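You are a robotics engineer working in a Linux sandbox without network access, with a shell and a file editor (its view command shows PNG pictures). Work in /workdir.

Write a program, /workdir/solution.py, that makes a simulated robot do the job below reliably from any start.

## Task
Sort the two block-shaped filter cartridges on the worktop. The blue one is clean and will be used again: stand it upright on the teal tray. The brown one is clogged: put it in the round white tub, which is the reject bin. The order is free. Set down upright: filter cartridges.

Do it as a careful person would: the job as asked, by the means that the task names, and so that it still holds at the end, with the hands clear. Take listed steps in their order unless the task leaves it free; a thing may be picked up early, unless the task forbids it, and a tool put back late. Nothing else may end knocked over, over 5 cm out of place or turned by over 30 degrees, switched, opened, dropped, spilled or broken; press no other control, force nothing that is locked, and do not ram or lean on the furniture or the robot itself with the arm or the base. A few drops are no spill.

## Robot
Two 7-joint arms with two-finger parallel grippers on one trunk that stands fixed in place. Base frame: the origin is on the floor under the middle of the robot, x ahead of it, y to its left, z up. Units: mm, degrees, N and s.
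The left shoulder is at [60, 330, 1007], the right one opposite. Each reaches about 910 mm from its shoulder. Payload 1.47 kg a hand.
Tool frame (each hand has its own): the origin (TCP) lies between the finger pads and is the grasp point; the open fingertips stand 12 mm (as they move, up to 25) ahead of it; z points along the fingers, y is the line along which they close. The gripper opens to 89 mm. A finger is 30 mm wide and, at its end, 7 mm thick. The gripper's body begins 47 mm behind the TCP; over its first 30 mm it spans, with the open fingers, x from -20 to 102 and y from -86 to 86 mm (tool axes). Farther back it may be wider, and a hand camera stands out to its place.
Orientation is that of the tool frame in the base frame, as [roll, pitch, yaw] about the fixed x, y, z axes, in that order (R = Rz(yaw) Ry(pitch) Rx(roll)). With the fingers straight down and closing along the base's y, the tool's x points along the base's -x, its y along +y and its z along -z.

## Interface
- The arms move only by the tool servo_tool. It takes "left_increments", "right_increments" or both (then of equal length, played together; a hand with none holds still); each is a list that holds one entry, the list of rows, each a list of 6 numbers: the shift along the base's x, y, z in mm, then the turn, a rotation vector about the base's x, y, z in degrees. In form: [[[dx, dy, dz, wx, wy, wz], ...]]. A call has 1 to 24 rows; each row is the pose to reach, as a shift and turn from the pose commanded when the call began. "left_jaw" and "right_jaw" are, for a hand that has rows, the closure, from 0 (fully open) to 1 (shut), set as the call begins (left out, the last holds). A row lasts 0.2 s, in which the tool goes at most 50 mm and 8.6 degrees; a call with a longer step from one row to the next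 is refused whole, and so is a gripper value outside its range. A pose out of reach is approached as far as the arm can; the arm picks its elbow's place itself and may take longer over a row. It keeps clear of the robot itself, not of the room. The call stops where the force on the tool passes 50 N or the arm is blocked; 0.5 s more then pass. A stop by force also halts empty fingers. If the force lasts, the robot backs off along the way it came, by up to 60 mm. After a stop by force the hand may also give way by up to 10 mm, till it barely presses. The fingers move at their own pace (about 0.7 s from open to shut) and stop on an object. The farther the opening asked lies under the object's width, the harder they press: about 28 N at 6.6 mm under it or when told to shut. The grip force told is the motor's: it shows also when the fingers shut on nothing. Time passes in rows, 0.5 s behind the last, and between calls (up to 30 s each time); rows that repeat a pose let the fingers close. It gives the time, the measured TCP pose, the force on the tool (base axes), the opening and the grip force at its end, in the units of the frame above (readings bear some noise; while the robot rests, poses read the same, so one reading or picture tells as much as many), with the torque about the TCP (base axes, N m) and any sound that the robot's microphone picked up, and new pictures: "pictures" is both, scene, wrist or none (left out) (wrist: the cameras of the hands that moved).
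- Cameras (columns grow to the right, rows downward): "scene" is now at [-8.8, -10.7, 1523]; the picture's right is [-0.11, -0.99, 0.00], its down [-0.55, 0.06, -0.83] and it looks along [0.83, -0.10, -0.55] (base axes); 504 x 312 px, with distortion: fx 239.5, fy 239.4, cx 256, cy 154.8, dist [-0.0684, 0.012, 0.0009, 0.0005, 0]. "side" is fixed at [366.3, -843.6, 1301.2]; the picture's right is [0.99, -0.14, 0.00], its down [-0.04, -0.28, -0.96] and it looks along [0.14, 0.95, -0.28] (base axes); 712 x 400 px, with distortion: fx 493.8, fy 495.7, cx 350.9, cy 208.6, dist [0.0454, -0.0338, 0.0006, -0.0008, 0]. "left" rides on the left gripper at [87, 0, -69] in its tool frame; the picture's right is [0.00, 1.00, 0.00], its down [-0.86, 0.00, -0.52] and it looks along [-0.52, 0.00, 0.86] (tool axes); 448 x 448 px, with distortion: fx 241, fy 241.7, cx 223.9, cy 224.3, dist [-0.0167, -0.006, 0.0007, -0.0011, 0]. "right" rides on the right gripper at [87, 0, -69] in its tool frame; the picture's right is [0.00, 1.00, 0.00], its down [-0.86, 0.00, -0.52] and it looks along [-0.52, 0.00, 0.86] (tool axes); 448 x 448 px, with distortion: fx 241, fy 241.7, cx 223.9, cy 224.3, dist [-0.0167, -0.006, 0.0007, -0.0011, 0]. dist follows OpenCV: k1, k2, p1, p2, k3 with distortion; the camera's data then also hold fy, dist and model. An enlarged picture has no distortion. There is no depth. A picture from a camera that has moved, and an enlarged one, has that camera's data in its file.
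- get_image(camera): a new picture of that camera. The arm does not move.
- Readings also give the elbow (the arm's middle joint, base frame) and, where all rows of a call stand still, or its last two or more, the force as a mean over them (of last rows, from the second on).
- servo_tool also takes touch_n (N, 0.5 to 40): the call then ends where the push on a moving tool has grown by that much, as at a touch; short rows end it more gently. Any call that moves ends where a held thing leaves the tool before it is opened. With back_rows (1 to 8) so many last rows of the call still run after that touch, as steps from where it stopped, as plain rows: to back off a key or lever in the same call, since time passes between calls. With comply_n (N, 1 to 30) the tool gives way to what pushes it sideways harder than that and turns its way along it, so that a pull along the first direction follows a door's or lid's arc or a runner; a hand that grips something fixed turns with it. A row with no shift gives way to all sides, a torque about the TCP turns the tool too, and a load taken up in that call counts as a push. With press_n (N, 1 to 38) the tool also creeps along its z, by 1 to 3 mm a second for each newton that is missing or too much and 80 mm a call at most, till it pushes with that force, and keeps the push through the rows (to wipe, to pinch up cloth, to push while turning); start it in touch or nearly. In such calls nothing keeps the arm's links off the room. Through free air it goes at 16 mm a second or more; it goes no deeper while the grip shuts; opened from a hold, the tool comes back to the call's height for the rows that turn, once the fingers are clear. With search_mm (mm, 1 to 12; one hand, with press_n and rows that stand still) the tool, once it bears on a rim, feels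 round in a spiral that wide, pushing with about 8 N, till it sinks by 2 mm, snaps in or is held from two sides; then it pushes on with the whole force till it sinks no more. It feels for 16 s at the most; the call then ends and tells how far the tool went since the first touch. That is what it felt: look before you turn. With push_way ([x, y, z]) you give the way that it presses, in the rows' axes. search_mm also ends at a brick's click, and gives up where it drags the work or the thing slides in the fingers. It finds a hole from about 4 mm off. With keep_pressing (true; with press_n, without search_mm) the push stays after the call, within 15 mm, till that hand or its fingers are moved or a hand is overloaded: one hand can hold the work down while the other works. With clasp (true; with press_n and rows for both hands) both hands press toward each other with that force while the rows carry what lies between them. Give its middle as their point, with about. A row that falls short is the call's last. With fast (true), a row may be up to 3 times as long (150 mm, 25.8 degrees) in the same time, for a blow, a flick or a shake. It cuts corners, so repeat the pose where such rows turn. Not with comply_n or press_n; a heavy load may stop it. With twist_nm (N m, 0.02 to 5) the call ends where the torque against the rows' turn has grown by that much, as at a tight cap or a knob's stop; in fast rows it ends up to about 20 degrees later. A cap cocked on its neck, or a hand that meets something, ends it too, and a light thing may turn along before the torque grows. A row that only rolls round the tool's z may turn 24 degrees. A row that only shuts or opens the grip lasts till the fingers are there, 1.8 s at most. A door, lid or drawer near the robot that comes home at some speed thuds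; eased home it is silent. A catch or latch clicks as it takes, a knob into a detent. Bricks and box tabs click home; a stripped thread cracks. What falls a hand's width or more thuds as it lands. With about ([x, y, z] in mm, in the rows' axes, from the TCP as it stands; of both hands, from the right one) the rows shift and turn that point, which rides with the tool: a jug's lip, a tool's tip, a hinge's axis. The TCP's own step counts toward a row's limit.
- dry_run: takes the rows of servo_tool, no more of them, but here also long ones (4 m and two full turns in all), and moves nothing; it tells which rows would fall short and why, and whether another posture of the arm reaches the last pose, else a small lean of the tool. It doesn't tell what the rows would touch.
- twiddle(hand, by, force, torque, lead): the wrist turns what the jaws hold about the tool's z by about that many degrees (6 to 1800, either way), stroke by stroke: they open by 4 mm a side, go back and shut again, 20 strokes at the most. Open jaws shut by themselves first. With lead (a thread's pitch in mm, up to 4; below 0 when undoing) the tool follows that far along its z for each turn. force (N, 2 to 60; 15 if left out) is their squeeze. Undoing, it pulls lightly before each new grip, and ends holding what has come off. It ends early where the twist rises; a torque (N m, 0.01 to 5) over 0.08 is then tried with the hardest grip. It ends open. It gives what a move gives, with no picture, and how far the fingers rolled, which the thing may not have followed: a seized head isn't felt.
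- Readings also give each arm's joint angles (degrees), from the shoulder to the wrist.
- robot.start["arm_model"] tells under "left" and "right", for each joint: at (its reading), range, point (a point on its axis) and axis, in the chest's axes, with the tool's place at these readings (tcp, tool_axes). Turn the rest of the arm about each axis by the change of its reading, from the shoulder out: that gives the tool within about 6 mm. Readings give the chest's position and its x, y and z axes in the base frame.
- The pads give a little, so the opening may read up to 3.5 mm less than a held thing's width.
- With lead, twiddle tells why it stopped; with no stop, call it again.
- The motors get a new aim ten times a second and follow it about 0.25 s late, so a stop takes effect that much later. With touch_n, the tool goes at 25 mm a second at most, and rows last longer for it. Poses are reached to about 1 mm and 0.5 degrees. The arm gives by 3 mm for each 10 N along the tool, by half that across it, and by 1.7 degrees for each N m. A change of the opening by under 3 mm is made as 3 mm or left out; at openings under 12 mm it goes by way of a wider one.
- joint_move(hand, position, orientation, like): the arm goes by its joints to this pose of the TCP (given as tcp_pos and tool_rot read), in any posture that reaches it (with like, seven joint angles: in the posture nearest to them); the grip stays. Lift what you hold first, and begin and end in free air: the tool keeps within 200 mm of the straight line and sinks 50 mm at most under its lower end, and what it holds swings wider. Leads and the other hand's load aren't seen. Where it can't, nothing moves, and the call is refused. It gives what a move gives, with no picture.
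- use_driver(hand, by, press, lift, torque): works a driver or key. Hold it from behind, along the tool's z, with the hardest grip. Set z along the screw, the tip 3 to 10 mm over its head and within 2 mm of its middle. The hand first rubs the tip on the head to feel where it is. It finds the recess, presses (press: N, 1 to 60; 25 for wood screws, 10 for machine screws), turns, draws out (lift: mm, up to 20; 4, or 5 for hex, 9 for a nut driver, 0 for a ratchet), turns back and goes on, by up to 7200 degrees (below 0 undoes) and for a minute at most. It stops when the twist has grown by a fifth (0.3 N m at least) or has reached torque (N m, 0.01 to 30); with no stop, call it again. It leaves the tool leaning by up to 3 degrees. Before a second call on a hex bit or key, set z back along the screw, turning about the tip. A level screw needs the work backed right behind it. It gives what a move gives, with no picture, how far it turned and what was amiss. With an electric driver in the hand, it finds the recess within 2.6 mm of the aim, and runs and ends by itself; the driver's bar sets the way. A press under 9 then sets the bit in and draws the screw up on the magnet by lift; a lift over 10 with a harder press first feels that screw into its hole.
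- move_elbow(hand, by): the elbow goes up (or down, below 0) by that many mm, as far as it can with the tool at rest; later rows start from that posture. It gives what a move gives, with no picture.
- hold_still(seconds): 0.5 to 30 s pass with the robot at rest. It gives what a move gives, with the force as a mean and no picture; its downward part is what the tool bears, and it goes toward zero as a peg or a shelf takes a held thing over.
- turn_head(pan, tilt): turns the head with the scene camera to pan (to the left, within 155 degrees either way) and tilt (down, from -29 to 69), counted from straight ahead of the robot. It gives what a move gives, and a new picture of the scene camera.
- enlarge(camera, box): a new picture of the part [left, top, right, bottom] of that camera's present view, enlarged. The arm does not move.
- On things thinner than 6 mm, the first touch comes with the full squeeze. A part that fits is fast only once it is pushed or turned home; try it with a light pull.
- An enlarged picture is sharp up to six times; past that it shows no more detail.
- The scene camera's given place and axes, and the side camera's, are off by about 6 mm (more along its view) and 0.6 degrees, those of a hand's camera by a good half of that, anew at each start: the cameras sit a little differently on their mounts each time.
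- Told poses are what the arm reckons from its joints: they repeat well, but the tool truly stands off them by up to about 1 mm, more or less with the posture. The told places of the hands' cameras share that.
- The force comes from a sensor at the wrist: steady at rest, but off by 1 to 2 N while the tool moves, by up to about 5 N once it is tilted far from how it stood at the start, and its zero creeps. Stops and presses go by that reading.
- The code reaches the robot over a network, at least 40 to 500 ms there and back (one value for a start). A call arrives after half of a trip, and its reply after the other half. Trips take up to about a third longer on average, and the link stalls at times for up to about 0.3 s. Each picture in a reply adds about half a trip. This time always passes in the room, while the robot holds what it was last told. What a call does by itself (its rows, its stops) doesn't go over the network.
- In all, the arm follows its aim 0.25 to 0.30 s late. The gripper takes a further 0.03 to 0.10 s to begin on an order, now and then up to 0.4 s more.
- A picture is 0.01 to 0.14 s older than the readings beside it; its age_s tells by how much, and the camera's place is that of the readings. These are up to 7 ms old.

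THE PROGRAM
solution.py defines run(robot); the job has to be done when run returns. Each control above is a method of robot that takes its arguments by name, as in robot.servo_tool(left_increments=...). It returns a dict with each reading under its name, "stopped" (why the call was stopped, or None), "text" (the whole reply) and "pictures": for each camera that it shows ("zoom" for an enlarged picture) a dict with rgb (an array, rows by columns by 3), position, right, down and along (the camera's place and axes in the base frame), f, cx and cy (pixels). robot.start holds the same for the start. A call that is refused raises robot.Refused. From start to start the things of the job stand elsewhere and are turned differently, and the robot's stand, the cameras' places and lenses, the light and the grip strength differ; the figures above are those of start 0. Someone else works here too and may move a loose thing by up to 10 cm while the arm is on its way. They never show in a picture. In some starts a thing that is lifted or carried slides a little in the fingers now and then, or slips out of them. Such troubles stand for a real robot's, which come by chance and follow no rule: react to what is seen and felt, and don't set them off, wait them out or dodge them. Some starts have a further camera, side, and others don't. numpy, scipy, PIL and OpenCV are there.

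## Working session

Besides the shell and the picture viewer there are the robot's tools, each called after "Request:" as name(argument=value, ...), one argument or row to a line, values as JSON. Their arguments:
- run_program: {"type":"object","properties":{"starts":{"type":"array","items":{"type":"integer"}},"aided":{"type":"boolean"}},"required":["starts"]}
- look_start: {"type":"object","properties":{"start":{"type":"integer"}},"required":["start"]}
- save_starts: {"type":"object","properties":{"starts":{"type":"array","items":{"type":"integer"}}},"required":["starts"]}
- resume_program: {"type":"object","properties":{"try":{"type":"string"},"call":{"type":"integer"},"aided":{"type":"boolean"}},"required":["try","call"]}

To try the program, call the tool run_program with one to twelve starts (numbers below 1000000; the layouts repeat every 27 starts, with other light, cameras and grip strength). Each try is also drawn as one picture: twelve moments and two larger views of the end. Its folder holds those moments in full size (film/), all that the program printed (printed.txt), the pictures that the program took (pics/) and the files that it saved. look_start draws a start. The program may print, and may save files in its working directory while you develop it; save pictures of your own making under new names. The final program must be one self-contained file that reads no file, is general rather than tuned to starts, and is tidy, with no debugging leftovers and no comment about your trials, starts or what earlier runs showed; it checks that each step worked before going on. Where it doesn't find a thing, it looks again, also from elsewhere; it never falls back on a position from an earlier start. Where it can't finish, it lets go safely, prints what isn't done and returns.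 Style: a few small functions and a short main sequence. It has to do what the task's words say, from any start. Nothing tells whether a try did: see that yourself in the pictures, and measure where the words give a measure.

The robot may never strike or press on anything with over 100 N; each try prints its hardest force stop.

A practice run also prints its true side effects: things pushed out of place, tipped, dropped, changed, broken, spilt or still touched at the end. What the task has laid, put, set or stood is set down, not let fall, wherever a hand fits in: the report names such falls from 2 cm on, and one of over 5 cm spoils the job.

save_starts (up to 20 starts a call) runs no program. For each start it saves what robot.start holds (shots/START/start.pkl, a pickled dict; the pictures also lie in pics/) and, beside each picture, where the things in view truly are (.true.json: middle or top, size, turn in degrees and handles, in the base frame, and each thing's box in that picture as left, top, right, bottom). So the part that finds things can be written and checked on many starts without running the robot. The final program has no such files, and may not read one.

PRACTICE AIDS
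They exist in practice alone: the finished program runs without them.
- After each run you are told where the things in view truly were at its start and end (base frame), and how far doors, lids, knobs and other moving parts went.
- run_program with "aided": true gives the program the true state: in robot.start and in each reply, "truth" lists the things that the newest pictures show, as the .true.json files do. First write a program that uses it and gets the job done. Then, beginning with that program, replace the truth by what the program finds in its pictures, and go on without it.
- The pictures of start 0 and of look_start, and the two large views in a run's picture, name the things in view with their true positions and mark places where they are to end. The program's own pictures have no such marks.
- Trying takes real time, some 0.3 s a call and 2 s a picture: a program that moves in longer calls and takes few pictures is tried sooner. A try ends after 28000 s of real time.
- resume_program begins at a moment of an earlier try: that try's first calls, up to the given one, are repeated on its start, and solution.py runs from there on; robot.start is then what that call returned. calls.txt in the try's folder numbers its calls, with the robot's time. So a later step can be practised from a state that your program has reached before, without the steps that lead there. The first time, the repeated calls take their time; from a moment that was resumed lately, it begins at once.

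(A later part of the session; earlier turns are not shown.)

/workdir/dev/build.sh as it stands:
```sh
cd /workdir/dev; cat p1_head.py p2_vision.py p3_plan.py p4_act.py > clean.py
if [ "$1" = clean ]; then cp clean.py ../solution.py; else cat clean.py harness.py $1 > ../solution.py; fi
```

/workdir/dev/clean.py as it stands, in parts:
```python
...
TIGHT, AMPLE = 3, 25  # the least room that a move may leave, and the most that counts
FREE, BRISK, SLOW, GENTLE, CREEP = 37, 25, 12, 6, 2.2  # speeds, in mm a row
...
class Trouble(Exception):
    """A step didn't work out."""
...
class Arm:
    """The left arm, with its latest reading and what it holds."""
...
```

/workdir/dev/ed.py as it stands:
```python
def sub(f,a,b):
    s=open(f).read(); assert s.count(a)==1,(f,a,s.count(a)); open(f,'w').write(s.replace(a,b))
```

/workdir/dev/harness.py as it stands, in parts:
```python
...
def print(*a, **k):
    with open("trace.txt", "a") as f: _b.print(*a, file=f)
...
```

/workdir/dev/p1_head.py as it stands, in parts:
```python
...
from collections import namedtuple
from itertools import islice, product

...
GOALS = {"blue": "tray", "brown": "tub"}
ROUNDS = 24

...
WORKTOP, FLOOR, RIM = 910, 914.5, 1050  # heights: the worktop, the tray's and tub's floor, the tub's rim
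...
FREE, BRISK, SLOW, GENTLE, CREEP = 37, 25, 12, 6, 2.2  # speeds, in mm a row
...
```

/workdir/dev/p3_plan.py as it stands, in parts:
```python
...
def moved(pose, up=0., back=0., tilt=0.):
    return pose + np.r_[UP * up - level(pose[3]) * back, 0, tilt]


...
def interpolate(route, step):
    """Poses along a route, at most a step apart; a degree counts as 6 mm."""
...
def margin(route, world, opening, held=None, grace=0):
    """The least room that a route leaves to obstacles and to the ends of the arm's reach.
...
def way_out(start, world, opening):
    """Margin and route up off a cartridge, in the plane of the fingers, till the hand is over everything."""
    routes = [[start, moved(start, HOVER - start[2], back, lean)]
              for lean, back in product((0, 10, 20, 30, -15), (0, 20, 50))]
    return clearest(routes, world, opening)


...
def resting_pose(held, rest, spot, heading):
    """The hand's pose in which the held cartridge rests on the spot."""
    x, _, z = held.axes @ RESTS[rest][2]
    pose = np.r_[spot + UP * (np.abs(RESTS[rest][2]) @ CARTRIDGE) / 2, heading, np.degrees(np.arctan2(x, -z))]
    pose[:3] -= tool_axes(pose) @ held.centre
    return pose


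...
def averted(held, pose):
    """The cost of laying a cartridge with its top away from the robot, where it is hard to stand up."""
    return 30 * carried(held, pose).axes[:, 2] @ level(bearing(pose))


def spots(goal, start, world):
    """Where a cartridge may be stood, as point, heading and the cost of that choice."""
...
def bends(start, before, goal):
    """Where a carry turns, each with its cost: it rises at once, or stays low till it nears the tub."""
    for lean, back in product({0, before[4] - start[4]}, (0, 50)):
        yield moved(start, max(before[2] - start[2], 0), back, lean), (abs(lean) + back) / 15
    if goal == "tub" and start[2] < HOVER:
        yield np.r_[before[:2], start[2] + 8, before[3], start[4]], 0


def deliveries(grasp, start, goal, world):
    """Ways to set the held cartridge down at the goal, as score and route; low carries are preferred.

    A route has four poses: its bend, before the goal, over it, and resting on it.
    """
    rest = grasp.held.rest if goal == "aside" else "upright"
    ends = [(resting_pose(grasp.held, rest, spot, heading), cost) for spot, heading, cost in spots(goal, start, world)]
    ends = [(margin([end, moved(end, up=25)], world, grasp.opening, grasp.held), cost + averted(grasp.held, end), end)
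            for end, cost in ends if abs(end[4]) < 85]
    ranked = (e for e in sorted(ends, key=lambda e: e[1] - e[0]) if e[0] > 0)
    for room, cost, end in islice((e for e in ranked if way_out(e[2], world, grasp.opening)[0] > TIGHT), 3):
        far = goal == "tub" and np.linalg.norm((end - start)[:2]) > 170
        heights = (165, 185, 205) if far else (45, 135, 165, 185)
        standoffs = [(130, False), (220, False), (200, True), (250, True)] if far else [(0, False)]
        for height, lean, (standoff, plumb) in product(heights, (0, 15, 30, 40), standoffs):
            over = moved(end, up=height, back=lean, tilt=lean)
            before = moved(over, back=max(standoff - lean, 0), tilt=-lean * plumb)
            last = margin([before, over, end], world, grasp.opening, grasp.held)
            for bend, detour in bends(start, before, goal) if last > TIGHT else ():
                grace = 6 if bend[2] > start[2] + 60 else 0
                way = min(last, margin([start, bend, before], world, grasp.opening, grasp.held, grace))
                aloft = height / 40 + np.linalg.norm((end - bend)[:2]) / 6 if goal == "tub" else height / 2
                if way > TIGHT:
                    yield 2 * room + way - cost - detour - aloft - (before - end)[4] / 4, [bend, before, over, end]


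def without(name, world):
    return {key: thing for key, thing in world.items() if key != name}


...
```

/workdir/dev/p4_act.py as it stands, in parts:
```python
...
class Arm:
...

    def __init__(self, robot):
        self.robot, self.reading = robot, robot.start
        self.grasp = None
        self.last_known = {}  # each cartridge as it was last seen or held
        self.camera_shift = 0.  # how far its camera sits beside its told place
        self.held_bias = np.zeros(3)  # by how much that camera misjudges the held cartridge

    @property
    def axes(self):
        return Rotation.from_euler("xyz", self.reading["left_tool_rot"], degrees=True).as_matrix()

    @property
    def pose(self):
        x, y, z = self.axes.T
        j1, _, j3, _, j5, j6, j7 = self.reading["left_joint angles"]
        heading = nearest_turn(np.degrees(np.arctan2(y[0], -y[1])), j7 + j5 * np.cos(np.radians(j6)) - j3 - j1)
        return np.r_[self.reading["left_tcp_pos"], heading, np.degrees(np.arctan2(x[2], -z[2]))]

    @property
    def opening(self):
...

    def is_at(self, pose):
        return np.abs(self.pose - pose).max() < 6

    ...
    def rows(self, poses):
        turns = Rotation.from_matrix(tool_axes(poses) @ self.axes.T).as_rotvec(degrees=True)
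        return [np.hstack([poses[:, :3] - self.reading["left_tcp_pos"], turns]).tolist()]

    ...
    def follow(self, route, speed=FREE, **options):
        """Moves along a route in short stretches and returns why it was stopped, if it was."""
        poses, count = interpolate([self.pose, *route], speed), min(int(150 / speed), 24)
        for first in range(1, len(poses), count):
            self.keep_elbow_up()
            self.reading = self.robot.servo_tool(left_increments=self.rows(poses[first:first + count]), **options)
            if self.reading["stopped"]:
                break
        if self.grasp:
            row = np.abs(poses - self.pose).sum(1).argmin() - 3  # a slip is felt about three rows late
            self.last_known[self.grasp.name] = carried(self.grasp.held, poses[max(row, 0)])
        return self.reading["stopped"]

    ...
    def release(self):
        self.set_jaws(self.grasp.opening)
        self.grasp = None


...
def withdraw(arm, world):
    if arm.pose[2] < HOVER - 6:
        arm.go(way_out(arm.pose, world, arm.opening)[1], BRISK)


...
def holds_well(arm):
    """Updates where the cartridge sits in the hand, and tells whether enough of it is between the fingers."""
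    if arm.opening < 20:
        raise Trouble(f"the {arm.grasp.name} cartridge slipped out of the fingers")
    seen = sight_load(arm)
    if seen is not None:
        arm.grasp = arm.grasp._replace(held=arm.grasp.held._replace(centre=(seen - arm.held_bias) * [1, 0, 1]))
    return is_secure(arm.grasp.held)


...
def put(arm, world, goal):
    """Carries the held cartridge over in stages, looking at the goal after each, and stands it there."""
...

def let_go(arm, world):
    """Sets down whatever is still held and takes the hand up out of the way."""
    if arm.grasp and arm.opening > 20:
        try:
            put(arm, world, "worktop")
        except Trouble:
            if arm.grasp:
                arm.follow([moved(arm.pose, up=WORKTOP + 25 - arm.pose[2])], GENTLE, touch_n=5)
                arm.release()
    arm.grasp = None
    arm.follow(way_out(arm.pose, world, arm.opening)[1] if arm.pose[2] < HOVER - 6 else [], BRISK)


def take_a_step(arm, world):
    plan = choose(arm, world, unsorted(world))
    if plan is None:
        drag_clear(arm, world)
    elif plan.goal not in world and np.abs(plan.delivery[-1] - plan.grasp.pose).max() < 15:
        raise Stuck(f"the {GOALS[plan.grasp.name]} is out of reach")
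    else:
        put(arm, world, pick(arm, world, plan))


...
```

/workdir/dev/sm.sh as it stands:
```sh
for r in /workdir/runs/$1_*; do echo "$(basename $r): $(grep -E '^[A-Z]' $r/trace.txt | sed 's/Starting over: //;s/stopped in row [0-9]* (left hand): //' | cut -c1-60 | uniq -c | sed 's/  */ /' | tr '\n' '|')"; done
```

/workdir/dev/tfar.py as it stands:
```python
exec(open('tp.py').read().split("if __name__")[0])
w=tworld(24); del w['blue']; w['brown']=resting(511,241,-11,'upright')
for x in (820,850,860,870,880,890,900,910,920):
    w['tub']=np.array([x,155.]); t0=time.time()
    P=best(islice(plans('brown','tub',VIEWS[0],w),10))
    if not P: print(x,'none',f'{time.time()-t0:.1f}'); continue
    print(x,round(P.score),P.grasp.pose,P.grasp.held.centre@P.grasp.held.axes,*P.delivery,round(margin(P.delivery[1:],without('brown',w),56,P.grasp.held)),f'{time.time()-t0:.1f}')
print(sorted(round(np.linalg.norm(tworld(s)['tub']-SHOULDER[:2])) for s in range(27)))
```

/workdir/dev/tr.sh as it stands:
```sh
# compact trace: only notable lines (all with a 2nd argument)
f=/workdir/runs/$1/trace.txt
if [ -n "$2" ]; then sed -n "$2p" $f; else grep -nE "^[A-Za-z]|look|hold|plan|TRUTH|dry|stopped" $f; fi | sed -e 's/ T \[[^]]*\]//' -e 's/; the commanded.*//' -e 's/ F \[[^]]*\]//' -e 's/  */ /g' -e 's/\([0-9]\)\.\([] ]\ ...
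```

View /workdir/runs/016_start24/film.png

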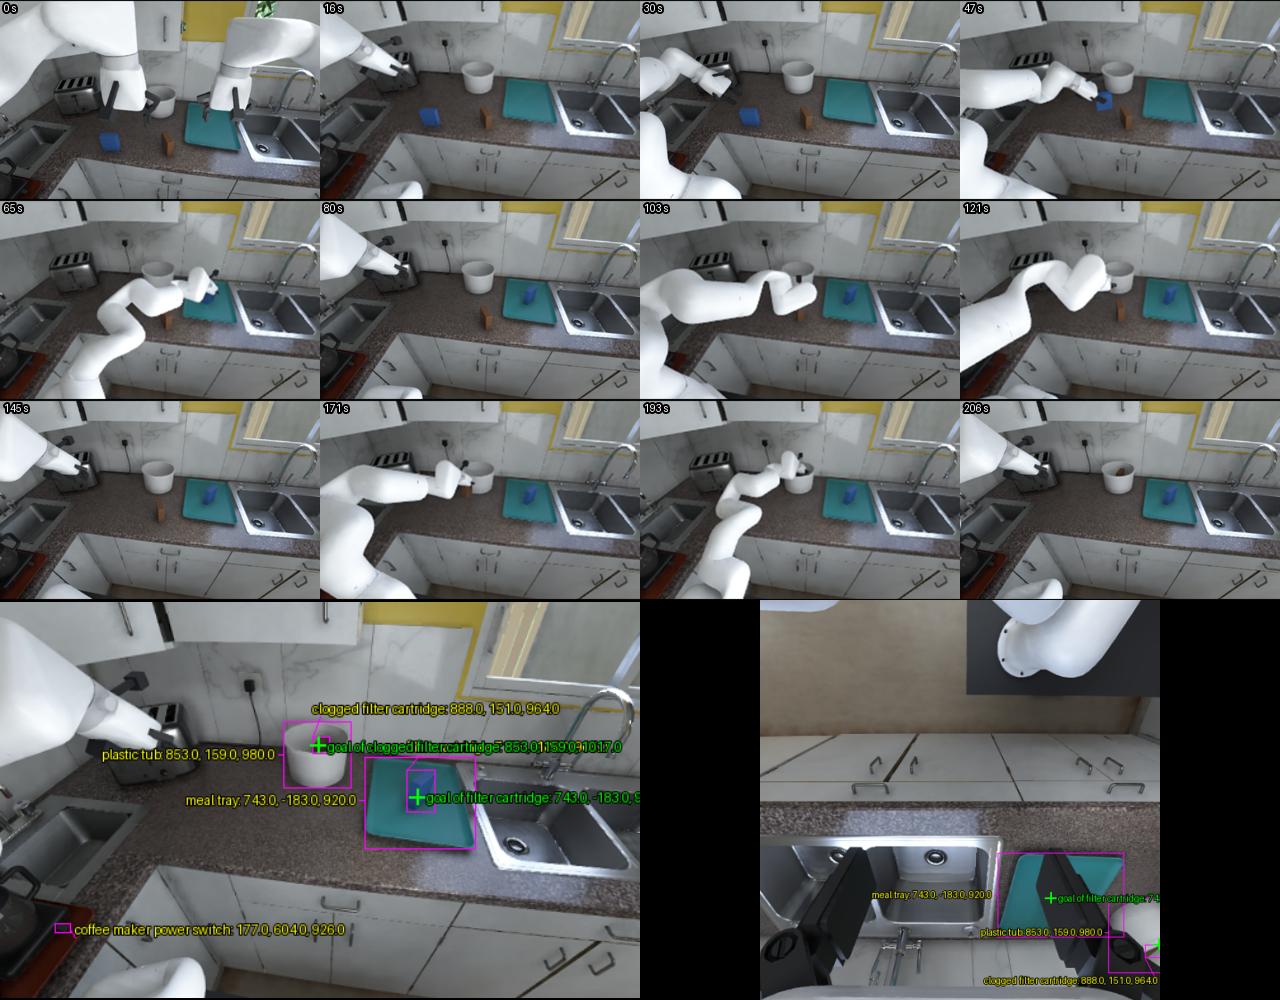

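```bash
cd /workdir/dev; python3 - <<'EOF'
from ed import sub
s=open('p3_plan.py').read(); i=s.index('def deliveries'); j=s.index('def without')
s=s[:i]+'''def landings(grasp, start, goal, world):
    """The best few poses for setting down at the goal that the hand can also leave again, each after its score."""
    rest, options = grasp.held.rest if goal == "aside" else "upright", []
    for spot, heading, cost in spots(goal, start, world):
        end = resting_pose(grasp.held, rest, spot, heading)
        room = margin([end, moved(end, up=25)], world, grasp.opening, grasp.held) if abs(end[4]) < 85 else 0
        if room > TIGHT:
            options.append((2 * room - cost - averted(grasp.held, end), end))
    options.sort(key=lambda option: -option[0])
    return islice((option for option in options if way_out(option[1], world, grasp.opening)[0] > TIGHT), 3)


def deliveries(grasp, start, goal, world):
    """Ways to set the held cartridge down at the goal, as score and route; low carries are preferred.

    A route has four poses: its bend, before the goal, over it, and resting on it.
    """
    for score, end in landings(grasp, start, goal, world):
        distance = np.linalg.norm((end - start)[:2])
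        far = goal == "tub" and distance > 170
        heights = (165, 185, 205) if far else (45, 135, 165, 185)
        standoffs = [(130, False), (220, False), (200, True), (250, True)] if far else [(0, False)]
        for height, lean, (standoff, plumb) in product(heights, (0, 15, 30, 40), standoffs):
            over = moved(end, up=height, back=lean, tilt=lean)
            before = moved(over, back=max(standoff - lean, 0), tilt=-lean * plumb)
            last = margin([before, over, end], world, grasp.opening, grasp.held)
            cost = (before - end)[4] / 4 + max(standoff - distance, 0) / 3
            for bend, detour in bends(start, before, goal) if last > TIGHT else ():
                grace = 6 if bend[2] > start[2] + 60 else 0
                room = min(last, margin([start, bend, before], world, grasp.opening, grasp.held, grace))
                aloft = height / 40 + np.linalg.norm((end - bend)[:2]) / 6 if goal == "tub" else height / 2
                if room > TIGHT:
                    yield score + room - cost - detour - aloft, [bend, before, over, end]


'''+s[j:]
open('p3_plan.py','w').write(s)
EOF
cat > stress.py <<'EOF'

# ---- stress: let one cartridge fall on purpose, once, from high up
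_follow = Arm.follow
_state = {"done": False, "rng": None}
def _f(self, route, speed=FREE, **o):
    if _state["rng"] is None: _state["rng"] = np.random.default_rng(int(self.robot.start["pictures"]["scene"]["rgb"].sum()))
    rng = _state["rng"]
    if self.grasp and self.grasp.name == "brown" and not _state["done"] and len(route) and route[-1][2] > 1090 and rng.random() < .45:
        P = interpolate([self.pose, *route], 10); P = P[P[:, 2] > 1080]
        p = P[rng.integers(len(P))]; _follow(self, [p], speed); _state["done"] = True
        self.robot.servo_tool(left_increments=[[[0.] * 6] * 3], left_jaw=.5)
        self.reading = self.robot.servo_tool(left_increments=[[[0.] * 6] * 6], left_jaw=1)
        print("DROPPED at", p.round()); raise Trouble("test drop")
    return _follow(self, route, speed, **o)
Arm.follow = _f
EOF
export OMP_NUM_THREADS=1; python3 tfar.py | head -6 | cut -c1-60; python3 cov.py 216; sh build.sh stress.py
```

```text
820 7 [502. 243. 995. -11.  30.] [  9.   0. -35.] [ 616.  20
850 -19 [507. 242. 995. -11.  40.] [  4.   0. -35.] [ 631.  
860 -26 [507. 242. 995. -11.  45.] [  4.   0. -35.] [ 675.  
870 -33 [507. 242. 995. -11.  45.] [  4.   0. -35.] [ 685.  
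880 -45 [507. 242. 995. -11.  50.] [  4.   0. -35.] [ 700.  
890 none 0.1
blue Counter({'at': 34, 'wt': 33, 't': 30, 'awt': 5, 'aawt': 2, 'dt': 1, 'ddwt': 1, 'dat': 1, 'dX': 1})
brown Counter({'wt': 70, 'awt': 20, 'dwt': 10, 'dawt': 5, 'X': 3})
(169, 'blue', 'flat', 'dX', [572.0, -132.0], -127, 347, [])
(191, 'brown', 'flat', 'X', [674.0, 316.0], -78, 111, [])
(192, 'brown', 'flat', 'X', [791.0, 363.0], -117, 135, [])
(203, 'brown', 'flat', 'X', [544.0, 432.0], -123, 116, [])
```

Request:
run_program(
  starts=[1,39,54,57,59,62],
  aided=true,
)

```text
start 1: the program ran to its end; ended at 1115 s after 873 calls; force stops 0; side effects: none; picture: runs/017_start1/film.png
truly, at the start (base frame, mm): filter cartridge middle [475.0, 478.0, 960.0], turned 57.0 degrees; meal tray middle [661.0, -27.0, 920.0], turned 26.0 degrees; clogged filter cartridge middle [507.0, 303.0, 960.0], turned -39.0 degrees; plastic tub middle [700.0, 440.0, 980.0], turned -6.0 degrees
truly, at the end (base frame, mm): filter cartridge middle [662.0, -25.0, 965.0], turned -31.0 degrees; meal tray middle [661.0, -27.0, 920.0], turned 26.0 degrees; clogged filter cartridge middle [705.0, 442.0, 964.0], turned 10.0 degrees; plastic tub middle [700.0, 440.0, 980.0], turned -6.0 degrees
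truly, parts that move: toaster browning dial turns from 0 (shut) to 250 (open) degrees: 100 at the start, 100 to 100 on the way, 100 at the end; toaster cancel button slides from 0 (shut) to 2 (open) mm: -0 at the start, -0 to -0 on the way, -0 at the end; crockery cupboard cutlery drawer slides from 0 (shut) to 440 (open) mm: 0 at the start, 0 to 0 on the way, 0 at the end; toaster lever slides from 0 (shut) to 76 (open) mm: -0 at the start, -0 to -0 on the way, -0 at the end; coffee maker power switch turns from 0 (shut) to 50 (open) degrees: -0 at the start, -0 to -0 on the way, -0 at the end; coffee maker lid turns from 0 (shut) to 88 (open) degrees: -0 at the start, -0 to -0 on the way, -0 at the end

start 39: the program ran to its end; ended at 235 s after 195 calls; force stops 0; side effects: spent cartridge on the floor; picture: runs/017_start39/film.png
truly, at the start (base frame, mm): filter cartridge middle [462.0, 348.0, 960.0], turned -18.0 degrees; meal tray middle [524.0, -259.0, 920.0], turned -174.0 degrees; clogged filter cartridge middle [400.0, 90.0, 960.0], turned -24.0 degrees; plastic tub middle [659.0, 215.0, 980.0], turned 20.0 degrees
truly, at the end (base frame, mm): filter cartridge middle [470.0, -237.0, 965.0], turned -54.0 degrees; meal tray middle [524.0, -259.0, 920.0], turned -174.0 degrees; clogged filter cartridge middle [34.0, 298.0, 17.0], turned 174.0 degrees; plastic tub middle [660.0, 215.0, 980.0], turned 20.0 degrees; crockery cupboard cutlery drawer middle [592.0, -25.0, 749.0], slid to 0.0 (shut 0.0, open 440.0)
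truly, parts that move: coffee maker lid turns from 0 (shut) to 88 (open) degrees: -0 at the start, -0 to -0 on the way, -0 at the end; coffee maker power switch turns from 0 (shut) to 50 (open) degrees: -0 at the start, -0 to -0 on the way, -0 at the end; crockery cupboard cutlery drawer slides from 0 (shut) to 440 (open) mm: 0 at the start, 0 to 0 on the way, 0 at the end; toaster browning dial turns from 0 (shut) to 250 (open) degrees: 100 at the start, 100 to 100 on the way, 100 at the end; toaster lever slides from 0 (shut) to 76 (open) mm: -0 at the start, -0 to -0 on the way, -0 at the end; toaster cancel button slides from 0 (shut) to 2 (open) mm: -0 at the start, -0 to -0 on the way, -0 at the end

start 54: the program ran to its end; ended at 425 s after 303 calls; force stops 0; side effects: none; picture: runs/017_start54/film.png
truly, at the start (base frame, mm): filter cartridge middle [598.0, 275.0, 960.0], turned 25.0 degrees; meal tray middle [621.0, -93.0, 920.0], turned 95.0 degrees; clogged filter cartridge middle [497.0, 250.0, 960.0], turned 121.0 degrees; plastic tub middle [778.0, 335.0, 980.0], turned 88.0 degrees; coffee maker lid middle [142.0, 668.0, 1152.0], turned to -0.0 degrees (shut 0.0, open 88.0); coffee maker power switch middle [177.0, 554.0, 926.0], turned to -0.0 degrees (shut 0.0, open 50.0)
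truly, at the end (base frame, mm): filter cartridge middle [618.0, -95.0, 965.0], turned -37.0 degrees; meal tray middle [621.0, -93.0, 920.0], turned 95.0 degrees; clogged filter cartridge middle [802.0, 330.0, 964.0], turned 180.0 degrees; plastic tub middle [778.0, 335.0, 980.0], turned 88.0 degrees; two-handled beaker middle [701.0, 566.0, 1416.0], turned -45.0 degrees; coffee maker lid middle [142.0, 668.0, 1152.0], turned to -0.0 degrees (shut 0.0, open 88.0); coffee maker power switch middle [177.0, 554.0, 926.0], turned to -0.0 degrees (shut 0.0, open 50.0); coffee carafe middle [162.0, 634.0, 1003.0], turned 0.0 degrees; two-handled beaker middle [755.0, 621.0, 1416.0], turned -45.0 degrees
truly, parts that move: coffee maker lid turns from 0 (shut) to 88 (open) degrees: -0 at the start, -0 to -0 on the way, -0 at the end; coffee maker power switch turns from 0 (shut) to 50 (open) degrees: -0 at the start, -0 to -0 on the way, -0 at the end; toaster browning dial turns from 0 (shut) to 250 (open) degrees: 100 at the start, 100 to 100 on the way, 100 at the end; crockery cupboard cutlery drawer slides from 0 (shut) to 440 (open) mm: 0 at the start, 0 to 0 on the way, 0 at the end; toaster lever slides from 0 (shut) to 76 (open) mm: -0 at the start, -0 to -0 on the way, -0 at the end; toaster cancel button slides from 0 (shut) to 2 (open) mm: -0 at the start, -0 to -0 on the way, -0 at the end

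start 57: the program ran to its end; ended at 230 s after 160 calls; force stops 0; side effects: none; picture: runs/017_start57/film.png
truly, at the start (base frame, mm): filter cartridge middle [405.0, 167.0, 960.0], turned 15.0 degrees; meal tray middle [463.0, -154.0, 920.0], turned 84.0 degrees; clogged filter cartridge middle [552.0, 334.0, 960.0], turned 57.0 degrees; plastic tub middle [752.0, 234.0, 980.0], turned -60.0 degrees
truly, at the end (base frame, mm): filter cartridge middle [453.0, -143.0, 965.0], turned -50.0 degrees; meal tray middle [463.0, -154.0, 920.0], turned 84.0 degrees; clogged filter cartridge middle [774.0, 228.0, 964.0], turned -8.0 degrees; plastic tub middle [757.0, 232.0, 980.0], turned -59.0 degrees
truly, parts that move: crockery cupboard cutlery drawer slides from 0 (shut) to 440 (open) mm: 0 at the start, 0 to 0 on the way, 0 at the end; toaster browning dial turns from 0 (shut) to 250 (open) degrees: 100 at the start, 100 to 100 on the way, 100 at the end; toaster cancel button slides from 0 (shut) to 2 (open) mm: -0 at the start, -0 to -0 on the way, -0 at the end; toaster lever slides from 0 (shut) to 76 (open) mm: -0 at the start, -0 to -0 on the way, -0 at the end

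start 59: the program ran to its end; ended at 211 s after 134 calls; force stops 0; side effects: spent cartridge was dropped, not set down; clogged filter cartridge was let fall 19 cm into its place; picture: runs/017_start59/film.png
truly, at the start (base frame, mm): filter cartridge middle [393.0, 361.0, 960.0], turned -56.0 degrees; meal tray middle [622.0, -134.0, 920.0], turned 19.0 degrees; clogged filter cartridge middle [521.0, 380.0, 960.0], turned 73.0 degrees; plastic tub middle [721.0, 298.0, 980.0], turned 58.0 degrees
truly, at the end (base frame, mm): filter cartridge middle [621.0, -135.0, 965.0], turned 141.0 degrees; meal tray middle [622.0, -134.0, 920.0], turned 19.0 degrees; clogged filter cartridge middle [746.0, 303.0, 931.0], turned 106.0 degrees; plastic tub middle [717.0, 301.0, 980.0], turned 59.0 degrees; two-handled beaker middle [651.0, 616.0, 1416.0], turned -45.0 degrees
truly, parts that move: coffee maker power switch turns from 0 (shut) to 50 (open) degrees: -0 at the start, -0 to -0 on the way, -0 at the end; toaster browning dial turns from 0 (shut) to 250 (open) degrees: 100 at the start, 100 to 100 on the way, 100 at the end; crockery cupboard cutlery drawer slides from 0 (shut) to 440 (open) mm: 0 at the start, 0 to 0 on the way, 0 at the end; toaster cancel button slides from 0 (shut) to 2 (open) mm: -0 at the start, -0 to -0 on the way, -0 at the end

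start 62: the program ran to its end; ended at 304 s after 220 calls; force stops 0; side effects: none; picture: runs/017_start62/film.png
truly, at the start (base frame, mm): filter cartridge middle [343.0, 483.0, 960.0], turned -143.0 degrees; meal tray middle [677.0, -171.0, 922.0], turned -92.0 degrees; clogged filter cartridge middle [511.0, 308.0, 960.0], turned -109.0 degrees; plastic tub middle [715.0, 449.0, 980.0], turned 87.0 degrees
truly, at the end (base frame, mm): filter cartridge middle [649.0, -141.0, 966.0], turned 141.0 degrees; meal tray middle [677.0, -171.0, 922.0], turned -92.0 degrees; clogged filter cartridge middle [732.0, 452.0, 964.0], turned -170.0 degrees; plastic tub middle [715.0, 449.0, 980.0], turned 87.0 degrees; two-handled beaker middle [601.0, 616.0, 1416.0], turned -45.0 degrees
truly, parts that move: toaster browning dial turns from 0 (shut) to 250 (open) degrees: 100 at the start, 100 to 100 on the way, 100 at the end; crockery cupboard cutlery drawer slides from 0 (shut) to 440 (open) mm: 0 at the start, 0 to 0 on the way, 0 at the end; toaster lever slides from 0 (shut) to 76 (open) mm: -0 at the start, -0 to -0 on the way, -0 at the end; toaster cancel button slides from 0 (shut) to 2 (open) mm: -0 at the start, -0 to -0 on the way, -0 at the end; coffee maker power switch turns from 0 (shut) to 50 (open) degrees: -0 at the start, -0 to -0 on the way, -0 at the end; coffee maker lid turns from 0 (shut) to 88 (open) degrees: -0 at the start, -0 to -0 on the way, -0 at the end
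```

```bash
cd /workdir/dev; sh sm.sh 017 | cut -c1-700
```

```text
017_start1:  1 DROPPED at [ 512.  407. 1104.   10.   25.]| 1 test drop.| 1 the brown cartridge slid in the fingers and was set down for| 1 the blue cartridge isn't under the hand.| 1 the blue cartridge slid in the fingers and was set down for | 1 the held thing left the tool; the commanded pose is now the | 1 row 1 steps farther than a row can; nothing moved.| 1 the blue cartridge isn't as it was seen.| 1 the held thing left the tool; the commanded pose is now the | 1 the hand fell short of its aim.| 3 the brown cartridge slid in the fingers and was set down for|
017_start39:  1 DROPPED at [ 494.  247. 1175.  -11.   22.]| 1 test drop.| 3 there is no cartridge in sight that the hand can get at.| 1 Not done: the brown cartridge wasn't seen standing upright a|
017_start54:  1 DROPPED at [ 592.  331. 1096.    0.   25.]| 1 test drop.| 1 the brown cartridge slipped out of the fingers.| 2 the brown cartridge slid in the fingers and was set down for|
017_start57:  1 DROPPED at [ 577.  258. 1175.   -8.   28.]| 1 test drop.|
017_start59:  1 DROPPED at [ 633.  300. 1184.   -3.   50.]| 1 test drop.| 3 there is no cartridge in sight that the hand can get at.| 1 Not done: the brown cartridge wasn't seen standing upright a|
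017_start62:  1 DROPPED at [ 582.  426. 1182.   10.   38.]| 1 test drop.|
```

```bash
cd /workdir/dev; sh tr.sh 017_start1 | grep -vE "TRUTH|hold True|look tub \[[^]]*\]$|look tray|\[tub MISSING\]$" | cut -c1-175 | head -130
```

```text
14: look tub [-6 4] tray [12 10] blue up [-3 3 0] 0 brown up [-4 5 0] -1
15: plan brown->tub 49 [497 313 995 -40 25] 2 [ 510 411 1038 10 25] [ 667 439 1184 10 65] 3.1s
18: look brown up [1 4 0] 0 tub [-6 4]
19: plan brown->tub 52 [502 311 995 -39 25] 2 [ 510 411 1038 10 25] [ 667 439 1184 10 65] 2.1s
21: look brown up [1 3 0] -0
40:DROPPED at [ 512 407 1104 10 25]
41:Starting over: test drop.
44: look tub [-6 0] tray [12 11] top179 blue flat [-3 0 0] -89 top79 brown flat [-4 -0 0] 11
45: plan brown->aside 26 [506 507 936 79 55] 2 [504 496 981 79 55] [478 219 981 122 55] 0.7s
53: look [tub MISSING] top79 brown flat [-2 -2 0] 11
54: plan brown->aside 27 [507 494 936 79 70] 2 [504 480 981 79 70] [490 294 981 134 70] 0.3s
56: look [tub MISSING] top80 brown flat [-2 -3 0] 11
57: plan brown->aside 26 [507 494 936 80 70] 2 [505 479 981 80 70] [490 294 981 134 70] 0.2s
59: look top79 brown flat [-1 -3 0] 11
62: 93.2 servo [504 479 971] J [-42 2 50 134 -78 76 134] E [ 121 330 1298] o 59.7 3.0 stopped in row 4 (left hand): the held thing left the tool
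64: hold False [ 0 -42.8 35.6] err [-0 -5 1] cam 4.0
65: 95.0 servo [505 481 966] J [-41 4 50 134 -79 76 135] E [ 125 334 1297] o 0.0 22.1 stopped in row 5 (left hand): the force on the tool changed by as much as was asked
68:Starting over: the brown cartridge slid in the fingers and was set down for a new grip.
78: look tub [-6 0] tray [11 11] top-179 blue flat [4 3 0] -89 top81 brown flat [-3 1 0] 10
79: plan blue->aside 45 [384 541 936 1 0] 2 [384 541 981 1 0] [450 320 981 -1 15] 0.6s
84: look top179 blue flat [-2 0 0] -89 tub [-6 0]
85: plan blue->aside 15 [403 538 936 179 0] 2 [403 538 981 179 40] [510 273 981 134 40] 0.4s
94: look top179 blue flat [ 1 -0 0] -89 tub [-6 0]
95: plan blue->aside 5 [393 538 936 179 30] 4 [ 400 537 1071 179 45] [ 484 300 1071 134 45] 0.3s
108: look top179 blue flat [1 0 0] -89 tub [-6 0]
109: plan blue->aside 6 [393 538 936 179 30] 2 [ 400 538 1071 179 45] [ 484 300 1071 134 45] 0.3s
112: look top179 blue flat [1 0 0] -89
135: 180.6 servo [474 311 937] J [-121 -17 128 109 -6 84 141] E [ 155 252 1278] o 84.0 27.9 stopped in row 13 (left hand): the force on the tool changed by as much as was aske
140: look top134 blue flat [ 0 -1 0] -44
152: look tub [-6 0] tray [11 10] top134 blue flat [-4 1 0] -44 top81 brown flat [-3 1 0] 10
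153: plan blue->tray 55 [453 331 936 134 -20] 2 [ 450 334 1024 134 -20] [ 664 -13 1024 -30 70] 0.5s
166: look top134 blue flat [ 0 -1 0] -44 tub [ 4 -2]
167: plan blue->tray 63 [457 329 936 134 -20] 2 [ 454 332 1024 134 -20] [ 664 -13 1024 -30 70] 0.5s
170: look [blue MISSING]
171:Starting over: the blue cartridge isn't under the hand.
188: look tub [-6 0] tray [12 10] top133 blue flat [-3 1 0] -43 top82 brown flat [-3 1 0] 10
189: plan blue->tray 42 [394 395 936 133 -20] 2 [ 391 398 1024 133 -20] [ 665 -12 1024 -29 70] 0.3s
204: look top133 blue flat [ 1 -2 0] -43 tub [-6 0]
205: plan blue->tray 49 [398 393 936 133 -20] 2 [ 395 396 1024 133 -20] [ 665 -12 1024 -29 70] 0.3s
208: look top133 blue flat [ 1 -1 0] -43
215: hold False [ 0 -25.5 -13 ] err [ 0 -0 5] cam 4.5
217: 286.8 servo [396 396 962] J [-161 40 143 150 -6 53 123] E [ -75 410 1260] o 84.0 27.2 stopped in row 7 (left hand): the force on the tool changed by as much as was asked
221:Starting over: the blue cartridge slid in the fingers and was set down for a new grip.
240: look tub [-6 0] tray [12 10] top133 blue flat [-3 0 0] -43 top81 brown flat [-3 1 0] 10
241: plan blue->tray 41 [392 395 936 133 -20] 2 [ 389 399 1024 133 -20] [ 665 -12 1024 -29 70] 0.3s
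255: look top133 blue flat [ 1 -1 0] -43 tub [-6 0]
256: plan blue->tray 49 [397 394 936 133 -20] 2 [ 394 397 1024 133 -20] [ 665 -12 1024 -29 70] 0.2s
259: look top133 blue flat [ 2 -1 0] -43
285: 361.8 servo [ 471 280 1024] J [-136 14 149 120 -13 74 104] E [ 59 368 1302] o 37.2 3.5 stopped in row 4 (left hand): the held thing left the tool
286:Starting over: stopped in row 4 (left hand): the held thing left the tool
288: 367.6 servo [470 288 972] J [-131 9 150 125 -27 71 117] E [ 80 348 1303] o 0.0 22.1 stopped in row 10 (left hand): the force on the tool changed by as much as was asked
297: look tub [-6 0] tray [12 11] top47 blue flat [-4 0 0] 43 top80 brown flat [-3 -0 0] 10
298: plan blue->worktop 13 [ 491 325 936 -133 30] 3 [ 495 329 1017 -133 30] [ 474 238 1017 -13 -60] 0.3s
311: look top47 blue flat [-0 2 0] 43 tub [-6 0]
312: dry: left hand would fall short: row 2 (row 2: joint 1 at its end (1 is at the shoulder); short by 5.0 mm and 1.0 degrees; another posture of the arm reaches the last pos
313: plan blue->aside 102 [ 486 318 936 -133 0] 4 [ 486 318 981 -133 0] [465 320 981 -1 0] 1.6s
316:Starting over: row 1 steps farther than a row can; nothing moved.
330: look tub [-6 0] tray [12 11] top47 blue flat [-4 0 0] 43 top81 brown flat [-3 0 0] 10
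331: plan blue->worktop 13 [ 490 325 936 -133 30] 3 [ 494 330 1017 -133 30] [ 474 238 1017 -13 -60] 0.3s
344: look top47 blue flat [-0 2 0] 43 tub [-6 0]
345: dry: left hand would fall short: row 2 (row 2: joint 1 at its end (1 is at the shoulder); short by 5.0 mm and 1.0 degrees; another posture of the arm reaches the last pos
346: dry: left hand would fall short: row 2 (row 2: the arm would meet the robot's body; short by 239.0 mm and 0.0 degrees; another posture of the arm reaches the last pose)
347: dry: left hand would fall short: row 2 (row 2: the arm would meet the robot's body; short by 239.0 mm and 0.0 degrees; another posture of the arm reaches the last pose)
348: dry: left hand would fall short: row 2, 9, 10, 11, 12 (row 2: the arm would meet the robot's body; short by 239.0 mm and 0.0 degrees; another posture of the arm reaches t
349: dry: left hand would fall short: row 2, 9, 10, 11, 12 (row 2: the arm would meet the robot's body; short by 239.0 mm and 0.0 degrees; another posture of the arm reaches t
350: dry: left hand would fall short: row 7, 8, 9, 10 (row 7: joint 1, 7 at its end (1 is at the shoulder); short by 3.0 mm and 106.0 degrees; another posture of the arm reach
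351: dry: left hand would fall short: row 2 (row 2: the arm would meet the robot's body; short by 239.0 mm and 0.0 degrees; another posture of the arm reaches the last pose)
352: dry: left hand would fall short: row 7, 8, 9, 10 (row 7: joint 1, 7 at its end (1 is at the shoulder); short by 2.0 mm and 101.0 degrees; another posture of the arm reach
353: dry: left hand would fall short: row 2 (row 2: the arm would meet the robot's body; short by 239.0 mm and 0.0 degrees; another posture of the arm reaches the last pose)
354: dry: left hand would fall short: row 7, 8, 9, 10 (row 7: joint 1, 7 at its end (1 is at the shoulder); short by 5.0 mm and 98.0 degrees; another posture of the arm reache
355: dry: left hand would fall short: row 9 (row 9: the arm would meet the robot's body; short by 9.0 mm and 303.0 degrees; another posture of the arm reaches the last pose)
356: plan NONE ['blue']
357:Starting over: the blue cartridge isn't as it was seen.
370: look tub [-6 -2] tray [12 11] top47 blue flat [-4 0 0] 43 top81 brown flat [-4 -0 0] 10
371: plan blue->worktop 12 [ 490 325 936 -133 30] 3 [ 494 330 1017 -133 30] [ 474 238 1017 -13 -60] 0.3s
384: look top48 blue flat [-0 2 0] 43 tub [-6 -2]
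385: dry: left hand would fall short: row 2 (row 2: joint 1 at its end (1 is at the shoulder); short by 5.0 mm and 1.0 degrees; another posture of the arm reaches the last pos
386: dry: left hand would fall short: row 2 (row 2: the arm would meet the robot's body; short by 232.0 mm and 0.0 degrees; another posture of the arm reaches the last pose)
387: dry: left hand would fall short: row 2 (row 2: the arm would meet the robot's body; short by 232.0 mm and 0.0 degrees; another posture of the arm reaches the last pose)
388: dry: left hand would fall short: row 8, 9, 10, 11 (row 8: joint 1, 7 at its end (1 is at the shoulder); short by 4.0 mm and 109.0 degrees; another posture of the arm reac
389: plan blue->aside 83 [469 299 936 48 0] 3 [469 299 981 48 0] [ 483 337 981 -136 0] 1.5s
402: look top47 blue flat [-2 -2 0] 43 tub [-6 -2]
403: dry: left hand would fall short: row 5, 6, 7 (row 5: the arm would meet the robot's body; short by 0.0 mm and 7.0 degrees; another posture of the arm reaches the last pos
404: dry: left hand would fall short: row 4, 5, 6, 7 (row 4: joint 3, 7 at its end (1 is at the shoulder); short by 1.0 mm and 54.0 degrees; another posture of the arm reaches
405: dry: left hand would fall short: row 7, 8, 9 (row 7: joint 1, 3, 7 at its end (1 is at the shoulder); short by 1.0 mm and 51.0 degrees; another posture of the arm reaches
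406: dry: left hand would fall short: row 4, 5, 6, 7 (row 4: joint 1, 3, 7 at its end (1 is at the shoulder); short by 2.0 mm and 52.0 degrees; another posture of the arm reac
407: dry: left hand would fall short: row 7, 8, 9 (row 7: joint 1, 3, 7 at its end (1 is at the shoulder); short by 2.0 mm and 49.0 degrees; another posture of the arm reaches
408: dry: left hand would fall short: row 7, 8, 9 (row 7: joint 7 at its end (1 is at the shoulder); short by 1.0 mm and 47.0 degrees; another posture of the arm reaches the l
409: plan blue->aside 81 [476 305 936 47 30] 2 [472 300 981 47 30] [473 311 981 134 30] 1.4s
412: look [tub MISSING] top47 blue flat [-2 -2 0] 43
413: dry: left hand would fall short: row 4, 5 (row 4: the arm is stretched; short by 10.0 mm and 83.0 degrees; another posture of the arm reaches the last pose)
414: dry: left hand would fall short: row 4, 5, 6, 7 (row 4: joint 3, 7 at its end (1 is at the shoulder); short by 2.0 mm and 64.0 degrees; another posture of the arm reaches
415: dry: left hand would fall short: row 7, 8, 9 (row 7: joint 3, 7 at its end (1 is at the shoulder); short by 3.0 mm and 60.0 degrees; another posture of the arm reaches th
416: dry: left hand would fall short: row 4, 5, 6, 7 (row 4: joint 3, 7 at its end (1 is at the shoulder); short by 3.0 mm and 60.0 degrees; another posture of the arm reaches
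417: dry: left hand would fall short: row 7, 8, 9 (row 7: joint 3, 7 at its end (1 is at the shoulder); short by 1.0 mm and 57.0 degrees; another posture of the arm reaches th
418: plan blue->aside 89 [481 310 936 47 15] 2 [478 308 981 47 15] [ 469 323 981 -136 15] 1.4s
423: look top47 blue flat [-1 -2 0] 43
452: 553.4 servo [469 316 937] J [-132 1 140 121 -10 71 145] E [ 110 326 1300] o 84.0 27.8 stopped in row 13 (left hand): the force on the tool changed by as much as was asked
457: look top133 blue flat [ 0 -1 0] -43
468: look tub [-6 0] tray [12 11] top133 blue flat [-4 2 0] -43 top82 brown flat [-4 1 0] 10
469: plan blue->tray 54 [451 333 936 133 -20] 2 [ 448 336 1024 133 -20] [ 665 -12 1024 -29 70] 0.5s
482: look [tub MISSING] top133 blue flat [ 0 -1 0] -43
483: plan blue->tray 62 [455 330 936 133 -20] 2 [ 452 333 1024 133 -20] [ 665 -12 1024 -29 70] 0.4s
486: look top133 blue flat [ 1 -2 0] -43
500: 613.4 servo [ 459 323 1023] J [-154 26 152 134 2 59 127] E [ -9 391 1290] o 0.0 20.4 stopped in row 4 (left hand): the held thing left the tool
502:Starting over: stopped in row 4 (left hand): the held thing left the tool
517: look tub [-6 0] tray [12 10] top131 blue flat [-3 1 0] -41 top81 brown flat [-3 0 0] 10
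518: plan blue->tray 54 [446 331 936 131 -20] 2 [ 444 334 1024 131 -20] [ 665 -12 1024 -29 70] 0.5s
532: look top131 blue flat [ 1 -1 0] -41 tub [ 4 -6]
533: plan blue->tray 62 [451 329 936 131 -20] 2 [ 448 333 1024 131 -20] [ 665 -12 1024 -29 70] 0.5s
536: look top131 blue flat [ 1 -2 0] -41
590:Starting over: the hand fell short of its aim.
611: 723.2 servo [461 152 973] J [-98 -19 147 114 -49 91 134] E [ 107 196 1269] o 84.0 28.0 stopped in row 14 (left hand): the force on the tool changed by as much as was aske
615: look blue up [-1 -2 0] 1
622: look tub [-6 0] tray [12 11] blue up [-3 1 0] 0 top81 brown flat [-3 1 0] 10
623: plan blue->tray 79 [458 164 987 -23 15] 2 [ 455 165 1036 -23 15] [ 669 -14 1036 -29 15] 1.0s
630: look [tub MISSING] blue up [-2 -1 0] 0
631: plan blue->tray 83 [459 162 987 -23 15] 2 [ 456 163 1036 -23 15] [ 669 -14 1036 -29 15] 1.0s
633: look blue up [-2 -1 0] 0
654: 781.8 servo [657 -22 997] J [-130 -36 151 70 20 62 -10] E [ 215 187 1217] o 34.0 27.8 stopped in row 14 (left hand): the force on the tool changed by as much as was asked
659: look blue up [-2 2 -5] 1
666: look tub [-6 0] tray [12 11] blue up [12 9 -5] 0 top81 brown flat [-4 2 0] 10
667: plan brown->aside 23 [506 485 936 81 70] 3 [504 471 981 81 70] [490 294 981 134 70] 0.2s
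676: look [tub MISSING] top80 brown flat [-2 -2 0] 10
677: plan brown->aside 28 [507 481 936 80 70] 2 [504 467 981 80 70] [490 294 981 134 70] 0.3s
679: look top81 brown flat [-2 -2 0] 10
685: hold False [ -0 -38.4 30 ] err [-1 -6 0] cam 4.3
686: 824.9 servo [505 468 970] J [-124 -5 133 133 -73 74 134] E [ 125 302 1296] o 46.8 3.1 stopped in row 1 (left hand): the held thing left the tool
689:Starting over: the brown cartridge slid in the fingers and was set down for a new grip.
703: look tub [-6 0] tray [12 10] blue up [12 9 -5] 0 top82 brown flat [-4 -0 0] 9
```

```bash
cd /workdir/dev; mkdir -p old/v13; cp p?_*.py old/v13/; cat > e6.py <<'EOF'
from ed import sub
sub('p1_head.py','ROUNDS = 24','ROUNDS = 30')
sub('p4_act.py','''    def is_at(self, pose):''','''    @property
    def is_loaded(self):
        return self.grasp is not None and self.opening > 20 and self.reading["left_gripper_force"] > 8

    def is_at(self, pose):''')
sub('p4_act.py','''    if arm.opening < 20:
        raise Trouble(f"the {arm.grasp.name} cartridge slipped''','''    if not arm.is_loaded:
        raise Trouble(f"the {arm.grasp.name} cartridge slipped''')
sub('p4_act.py','''            self.reading = self.robot.servo_tool(left_increments=self.rows(poses[first:first + count]), **options)
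            if self.reading["stopped"]:
                break
''','''            stretch = interpolate([self.pose, *poses[first:first + count]], speed + 6)[1:25]
            self.reading = self.robot.servo_tool(left_increments=self.rows(stretch), **options)
            if self.reading["stopped"] or not self.is_at(stretch[-1]):
                break
''')
s=open('p4_act.py').read(); i=s.index('def let_go'); j=s.index('def take_a_step')
s=s[:i]+'''def let_go(arm, world):
    """Sets down whatever is still held and takes the hand up out of the way."""
    if arm.is_loaded:
        with suppress(Trouble):
            put(arm, world, "worktop")
    if arm.is_loaded:
        arm.follow([moved(arm.pose, up=WORKTOP + 25 - arm.pose[2])], GENTLE, touch_n=5)
        arm.release()
    arm.grasp = None
    with suppress(Trouble):
        withdraw(arm, world)


'''+s[j:]
open('p4_act.py','w').write(s)
sub('p1_head.py','from itertools','from contextlib import suppress\nfrom itertools')
EOF
python3 e6.py; sh build.sh; cat p4_act.py | sed -n 1,100p; awk 'length>120{print FILENAME": "FNR": "length}' p?_*.py
```

```text
# ---------------------------------------------------------------- acting

class Arm:
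    """The left arm, with its latest reading and what it holds."""

    def __init__(self, robot):
        self.robot, self.reading = robot, robot.start
        self.grasp = None
        self.last_known = {}  # each cartridge as it was last seen or held
        self.camera_shift = 0.  # how far its camera sits beside its told place
        self.held_bias = np.zeros(3)  # by how much that camera misjudges the held cartridge

    @property
    def axes(self):
        return Rotation.from_euler("xyz", self.reading["left_tool_rot"], degrees=True).as_matrix()

    @property
    def pose(self):
        x, y, z = self.axes.T
        j1, _, j3, _, j5, j6, j7 = self.reading["left_joint angles"]
        heading = nearest_turn(np.degrees(np.arctan2(y[0], -y[1])), j7 + j5 * np.cos(np.radians(j6)) - j3 - j1)
        return np.r_[self.reading["left_tcp_pos"], heading, np.degrees(np.arctan2(x[2], -z[2]))]

    @property
    def opening(self):
        return self.reading["left_opening"]

    @property
    def is_loaded(self):
        return self.grasp is not None and self.opening > 20 and self.reading["left_gripper_force"] > 8

    def is_at(self, pose):
        return np.abs(self.pose - pose).max() < 6

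    def picture(self, camera):
        """The camera's picture with its data; it is taken once for each reading."""
        pictures = self.reading.setdefault("pictures", {})
        if camera not in pictures:
            pictures[camera] = dict(self.robot.get_image(camera=camera)["pictures"][camera])
            if camera == "left":
                pictures[camera]["position"] = pictures[camera]["position"] + self.axes[:, 1] * self.camera_shift
        return pictures[camera]

    def rows(self, poses):
        turns = Rotation.from_matrix(tool_axes(poses) @ self.axes.T).as_rotvec(degrees=True)
        return [np.hstack([poses[:, :3] - self.reading["left_tcp_pos"], turns]).tolist()]

    def reaches(self, route):
        poses = interpolate([self.pose, *route], 400)[1:25]
        return "fall short" not in self.robot.dry_run(left_increments=self.rows(poses))["text"]

    def keep_elbow_up(self):
        """A sinking elbow swings out sideways, where the appliances are."""
        leftward = level(bearing(wrist_at(self.pose)) + 90)
        if not -100 < (self.reading["left_elbow"] - SHOULDER) @ leftward < 60:
            self.reading = self.robot.move_elbow(hand="left", by=150)

    def follow(self, route, speed=FREE, **options):
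        """Moves along a route in short stretches and returns why it was stopped, if it was."""
        poses, count = interpolate([self.pose, *route], speed), min(int(150 / speed), 24)
        for first in range(1, len(poses), count):
            self.keep_elbow_up()
            stretch = interpolate([self.pose, *poses[first:first + count]], speed + 6)[1:25]
            self.reading = self.robot.servo_tool(left_increments=self.rows(stretch), **options)
            if self.reading["stopped"] or not self.is_at(stretch[-1]):
                break
        if self.grasp:
            row = np.abs(poses - self.pose).sum(1).argmin() - 3  # a slip is felt about three rows late
            self.last_known[self.grasp.name] = carried(self.grasp.held, poses[max(row, 0)])
        return self.reading["stopped"]

    def go(self, route, speed=FREE, **options):
        stopped = self.follow(route, speed, **options)
        if not self.is_at(route[-1]):
            raise Trouble(stopped or "the hand fell short of its aim")

    def set_jaws(self, opening):
        self.reading = self.robot.servo_tool(left_increments=[[[0.] * 6] * 4], left_jaw=1 - opening / FULL_OPENING)

    def release(self):
        self.set_jaws(self.grasp.opening)
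        self.grasp = None


def clear_the_view(robot):
    shift = RIGHT_PARKED - robot.start["right_tcp_pos"]
    robot.servo_tool(right_increments=[[[*(shift * part), 0, 0, 0] for part in np.linspace(0, 1, 17)[1:]]])
    robot.turn_head(pan=8, tilt=40)


def look(arm, world, names, cameras=("left", "scene")):
    """Updates the world with the named things and returns the names of those that don't show clearly."""
    for camera in cameras:
        found = {name: find(arm.picture(camera), name) for name in names}
        if camera == "scene" and found.get("tub") is not None and np.linalg.norm(found["tub"] - world.get("tub", 0)) < 25:
            found["tub"] = world["tub"]  # it hasn't moved, and the hand camera tells its place better
        for name in (name for name in GOALS if found.get(name)):
            found[name] = arm.last_known[name] = keep_top(found[name], arm.last_known.get(name, found[name]))
p2_vision.py: 85: 122
p3_plan.py: 176: 123
p4_act.py: 97: 122
```

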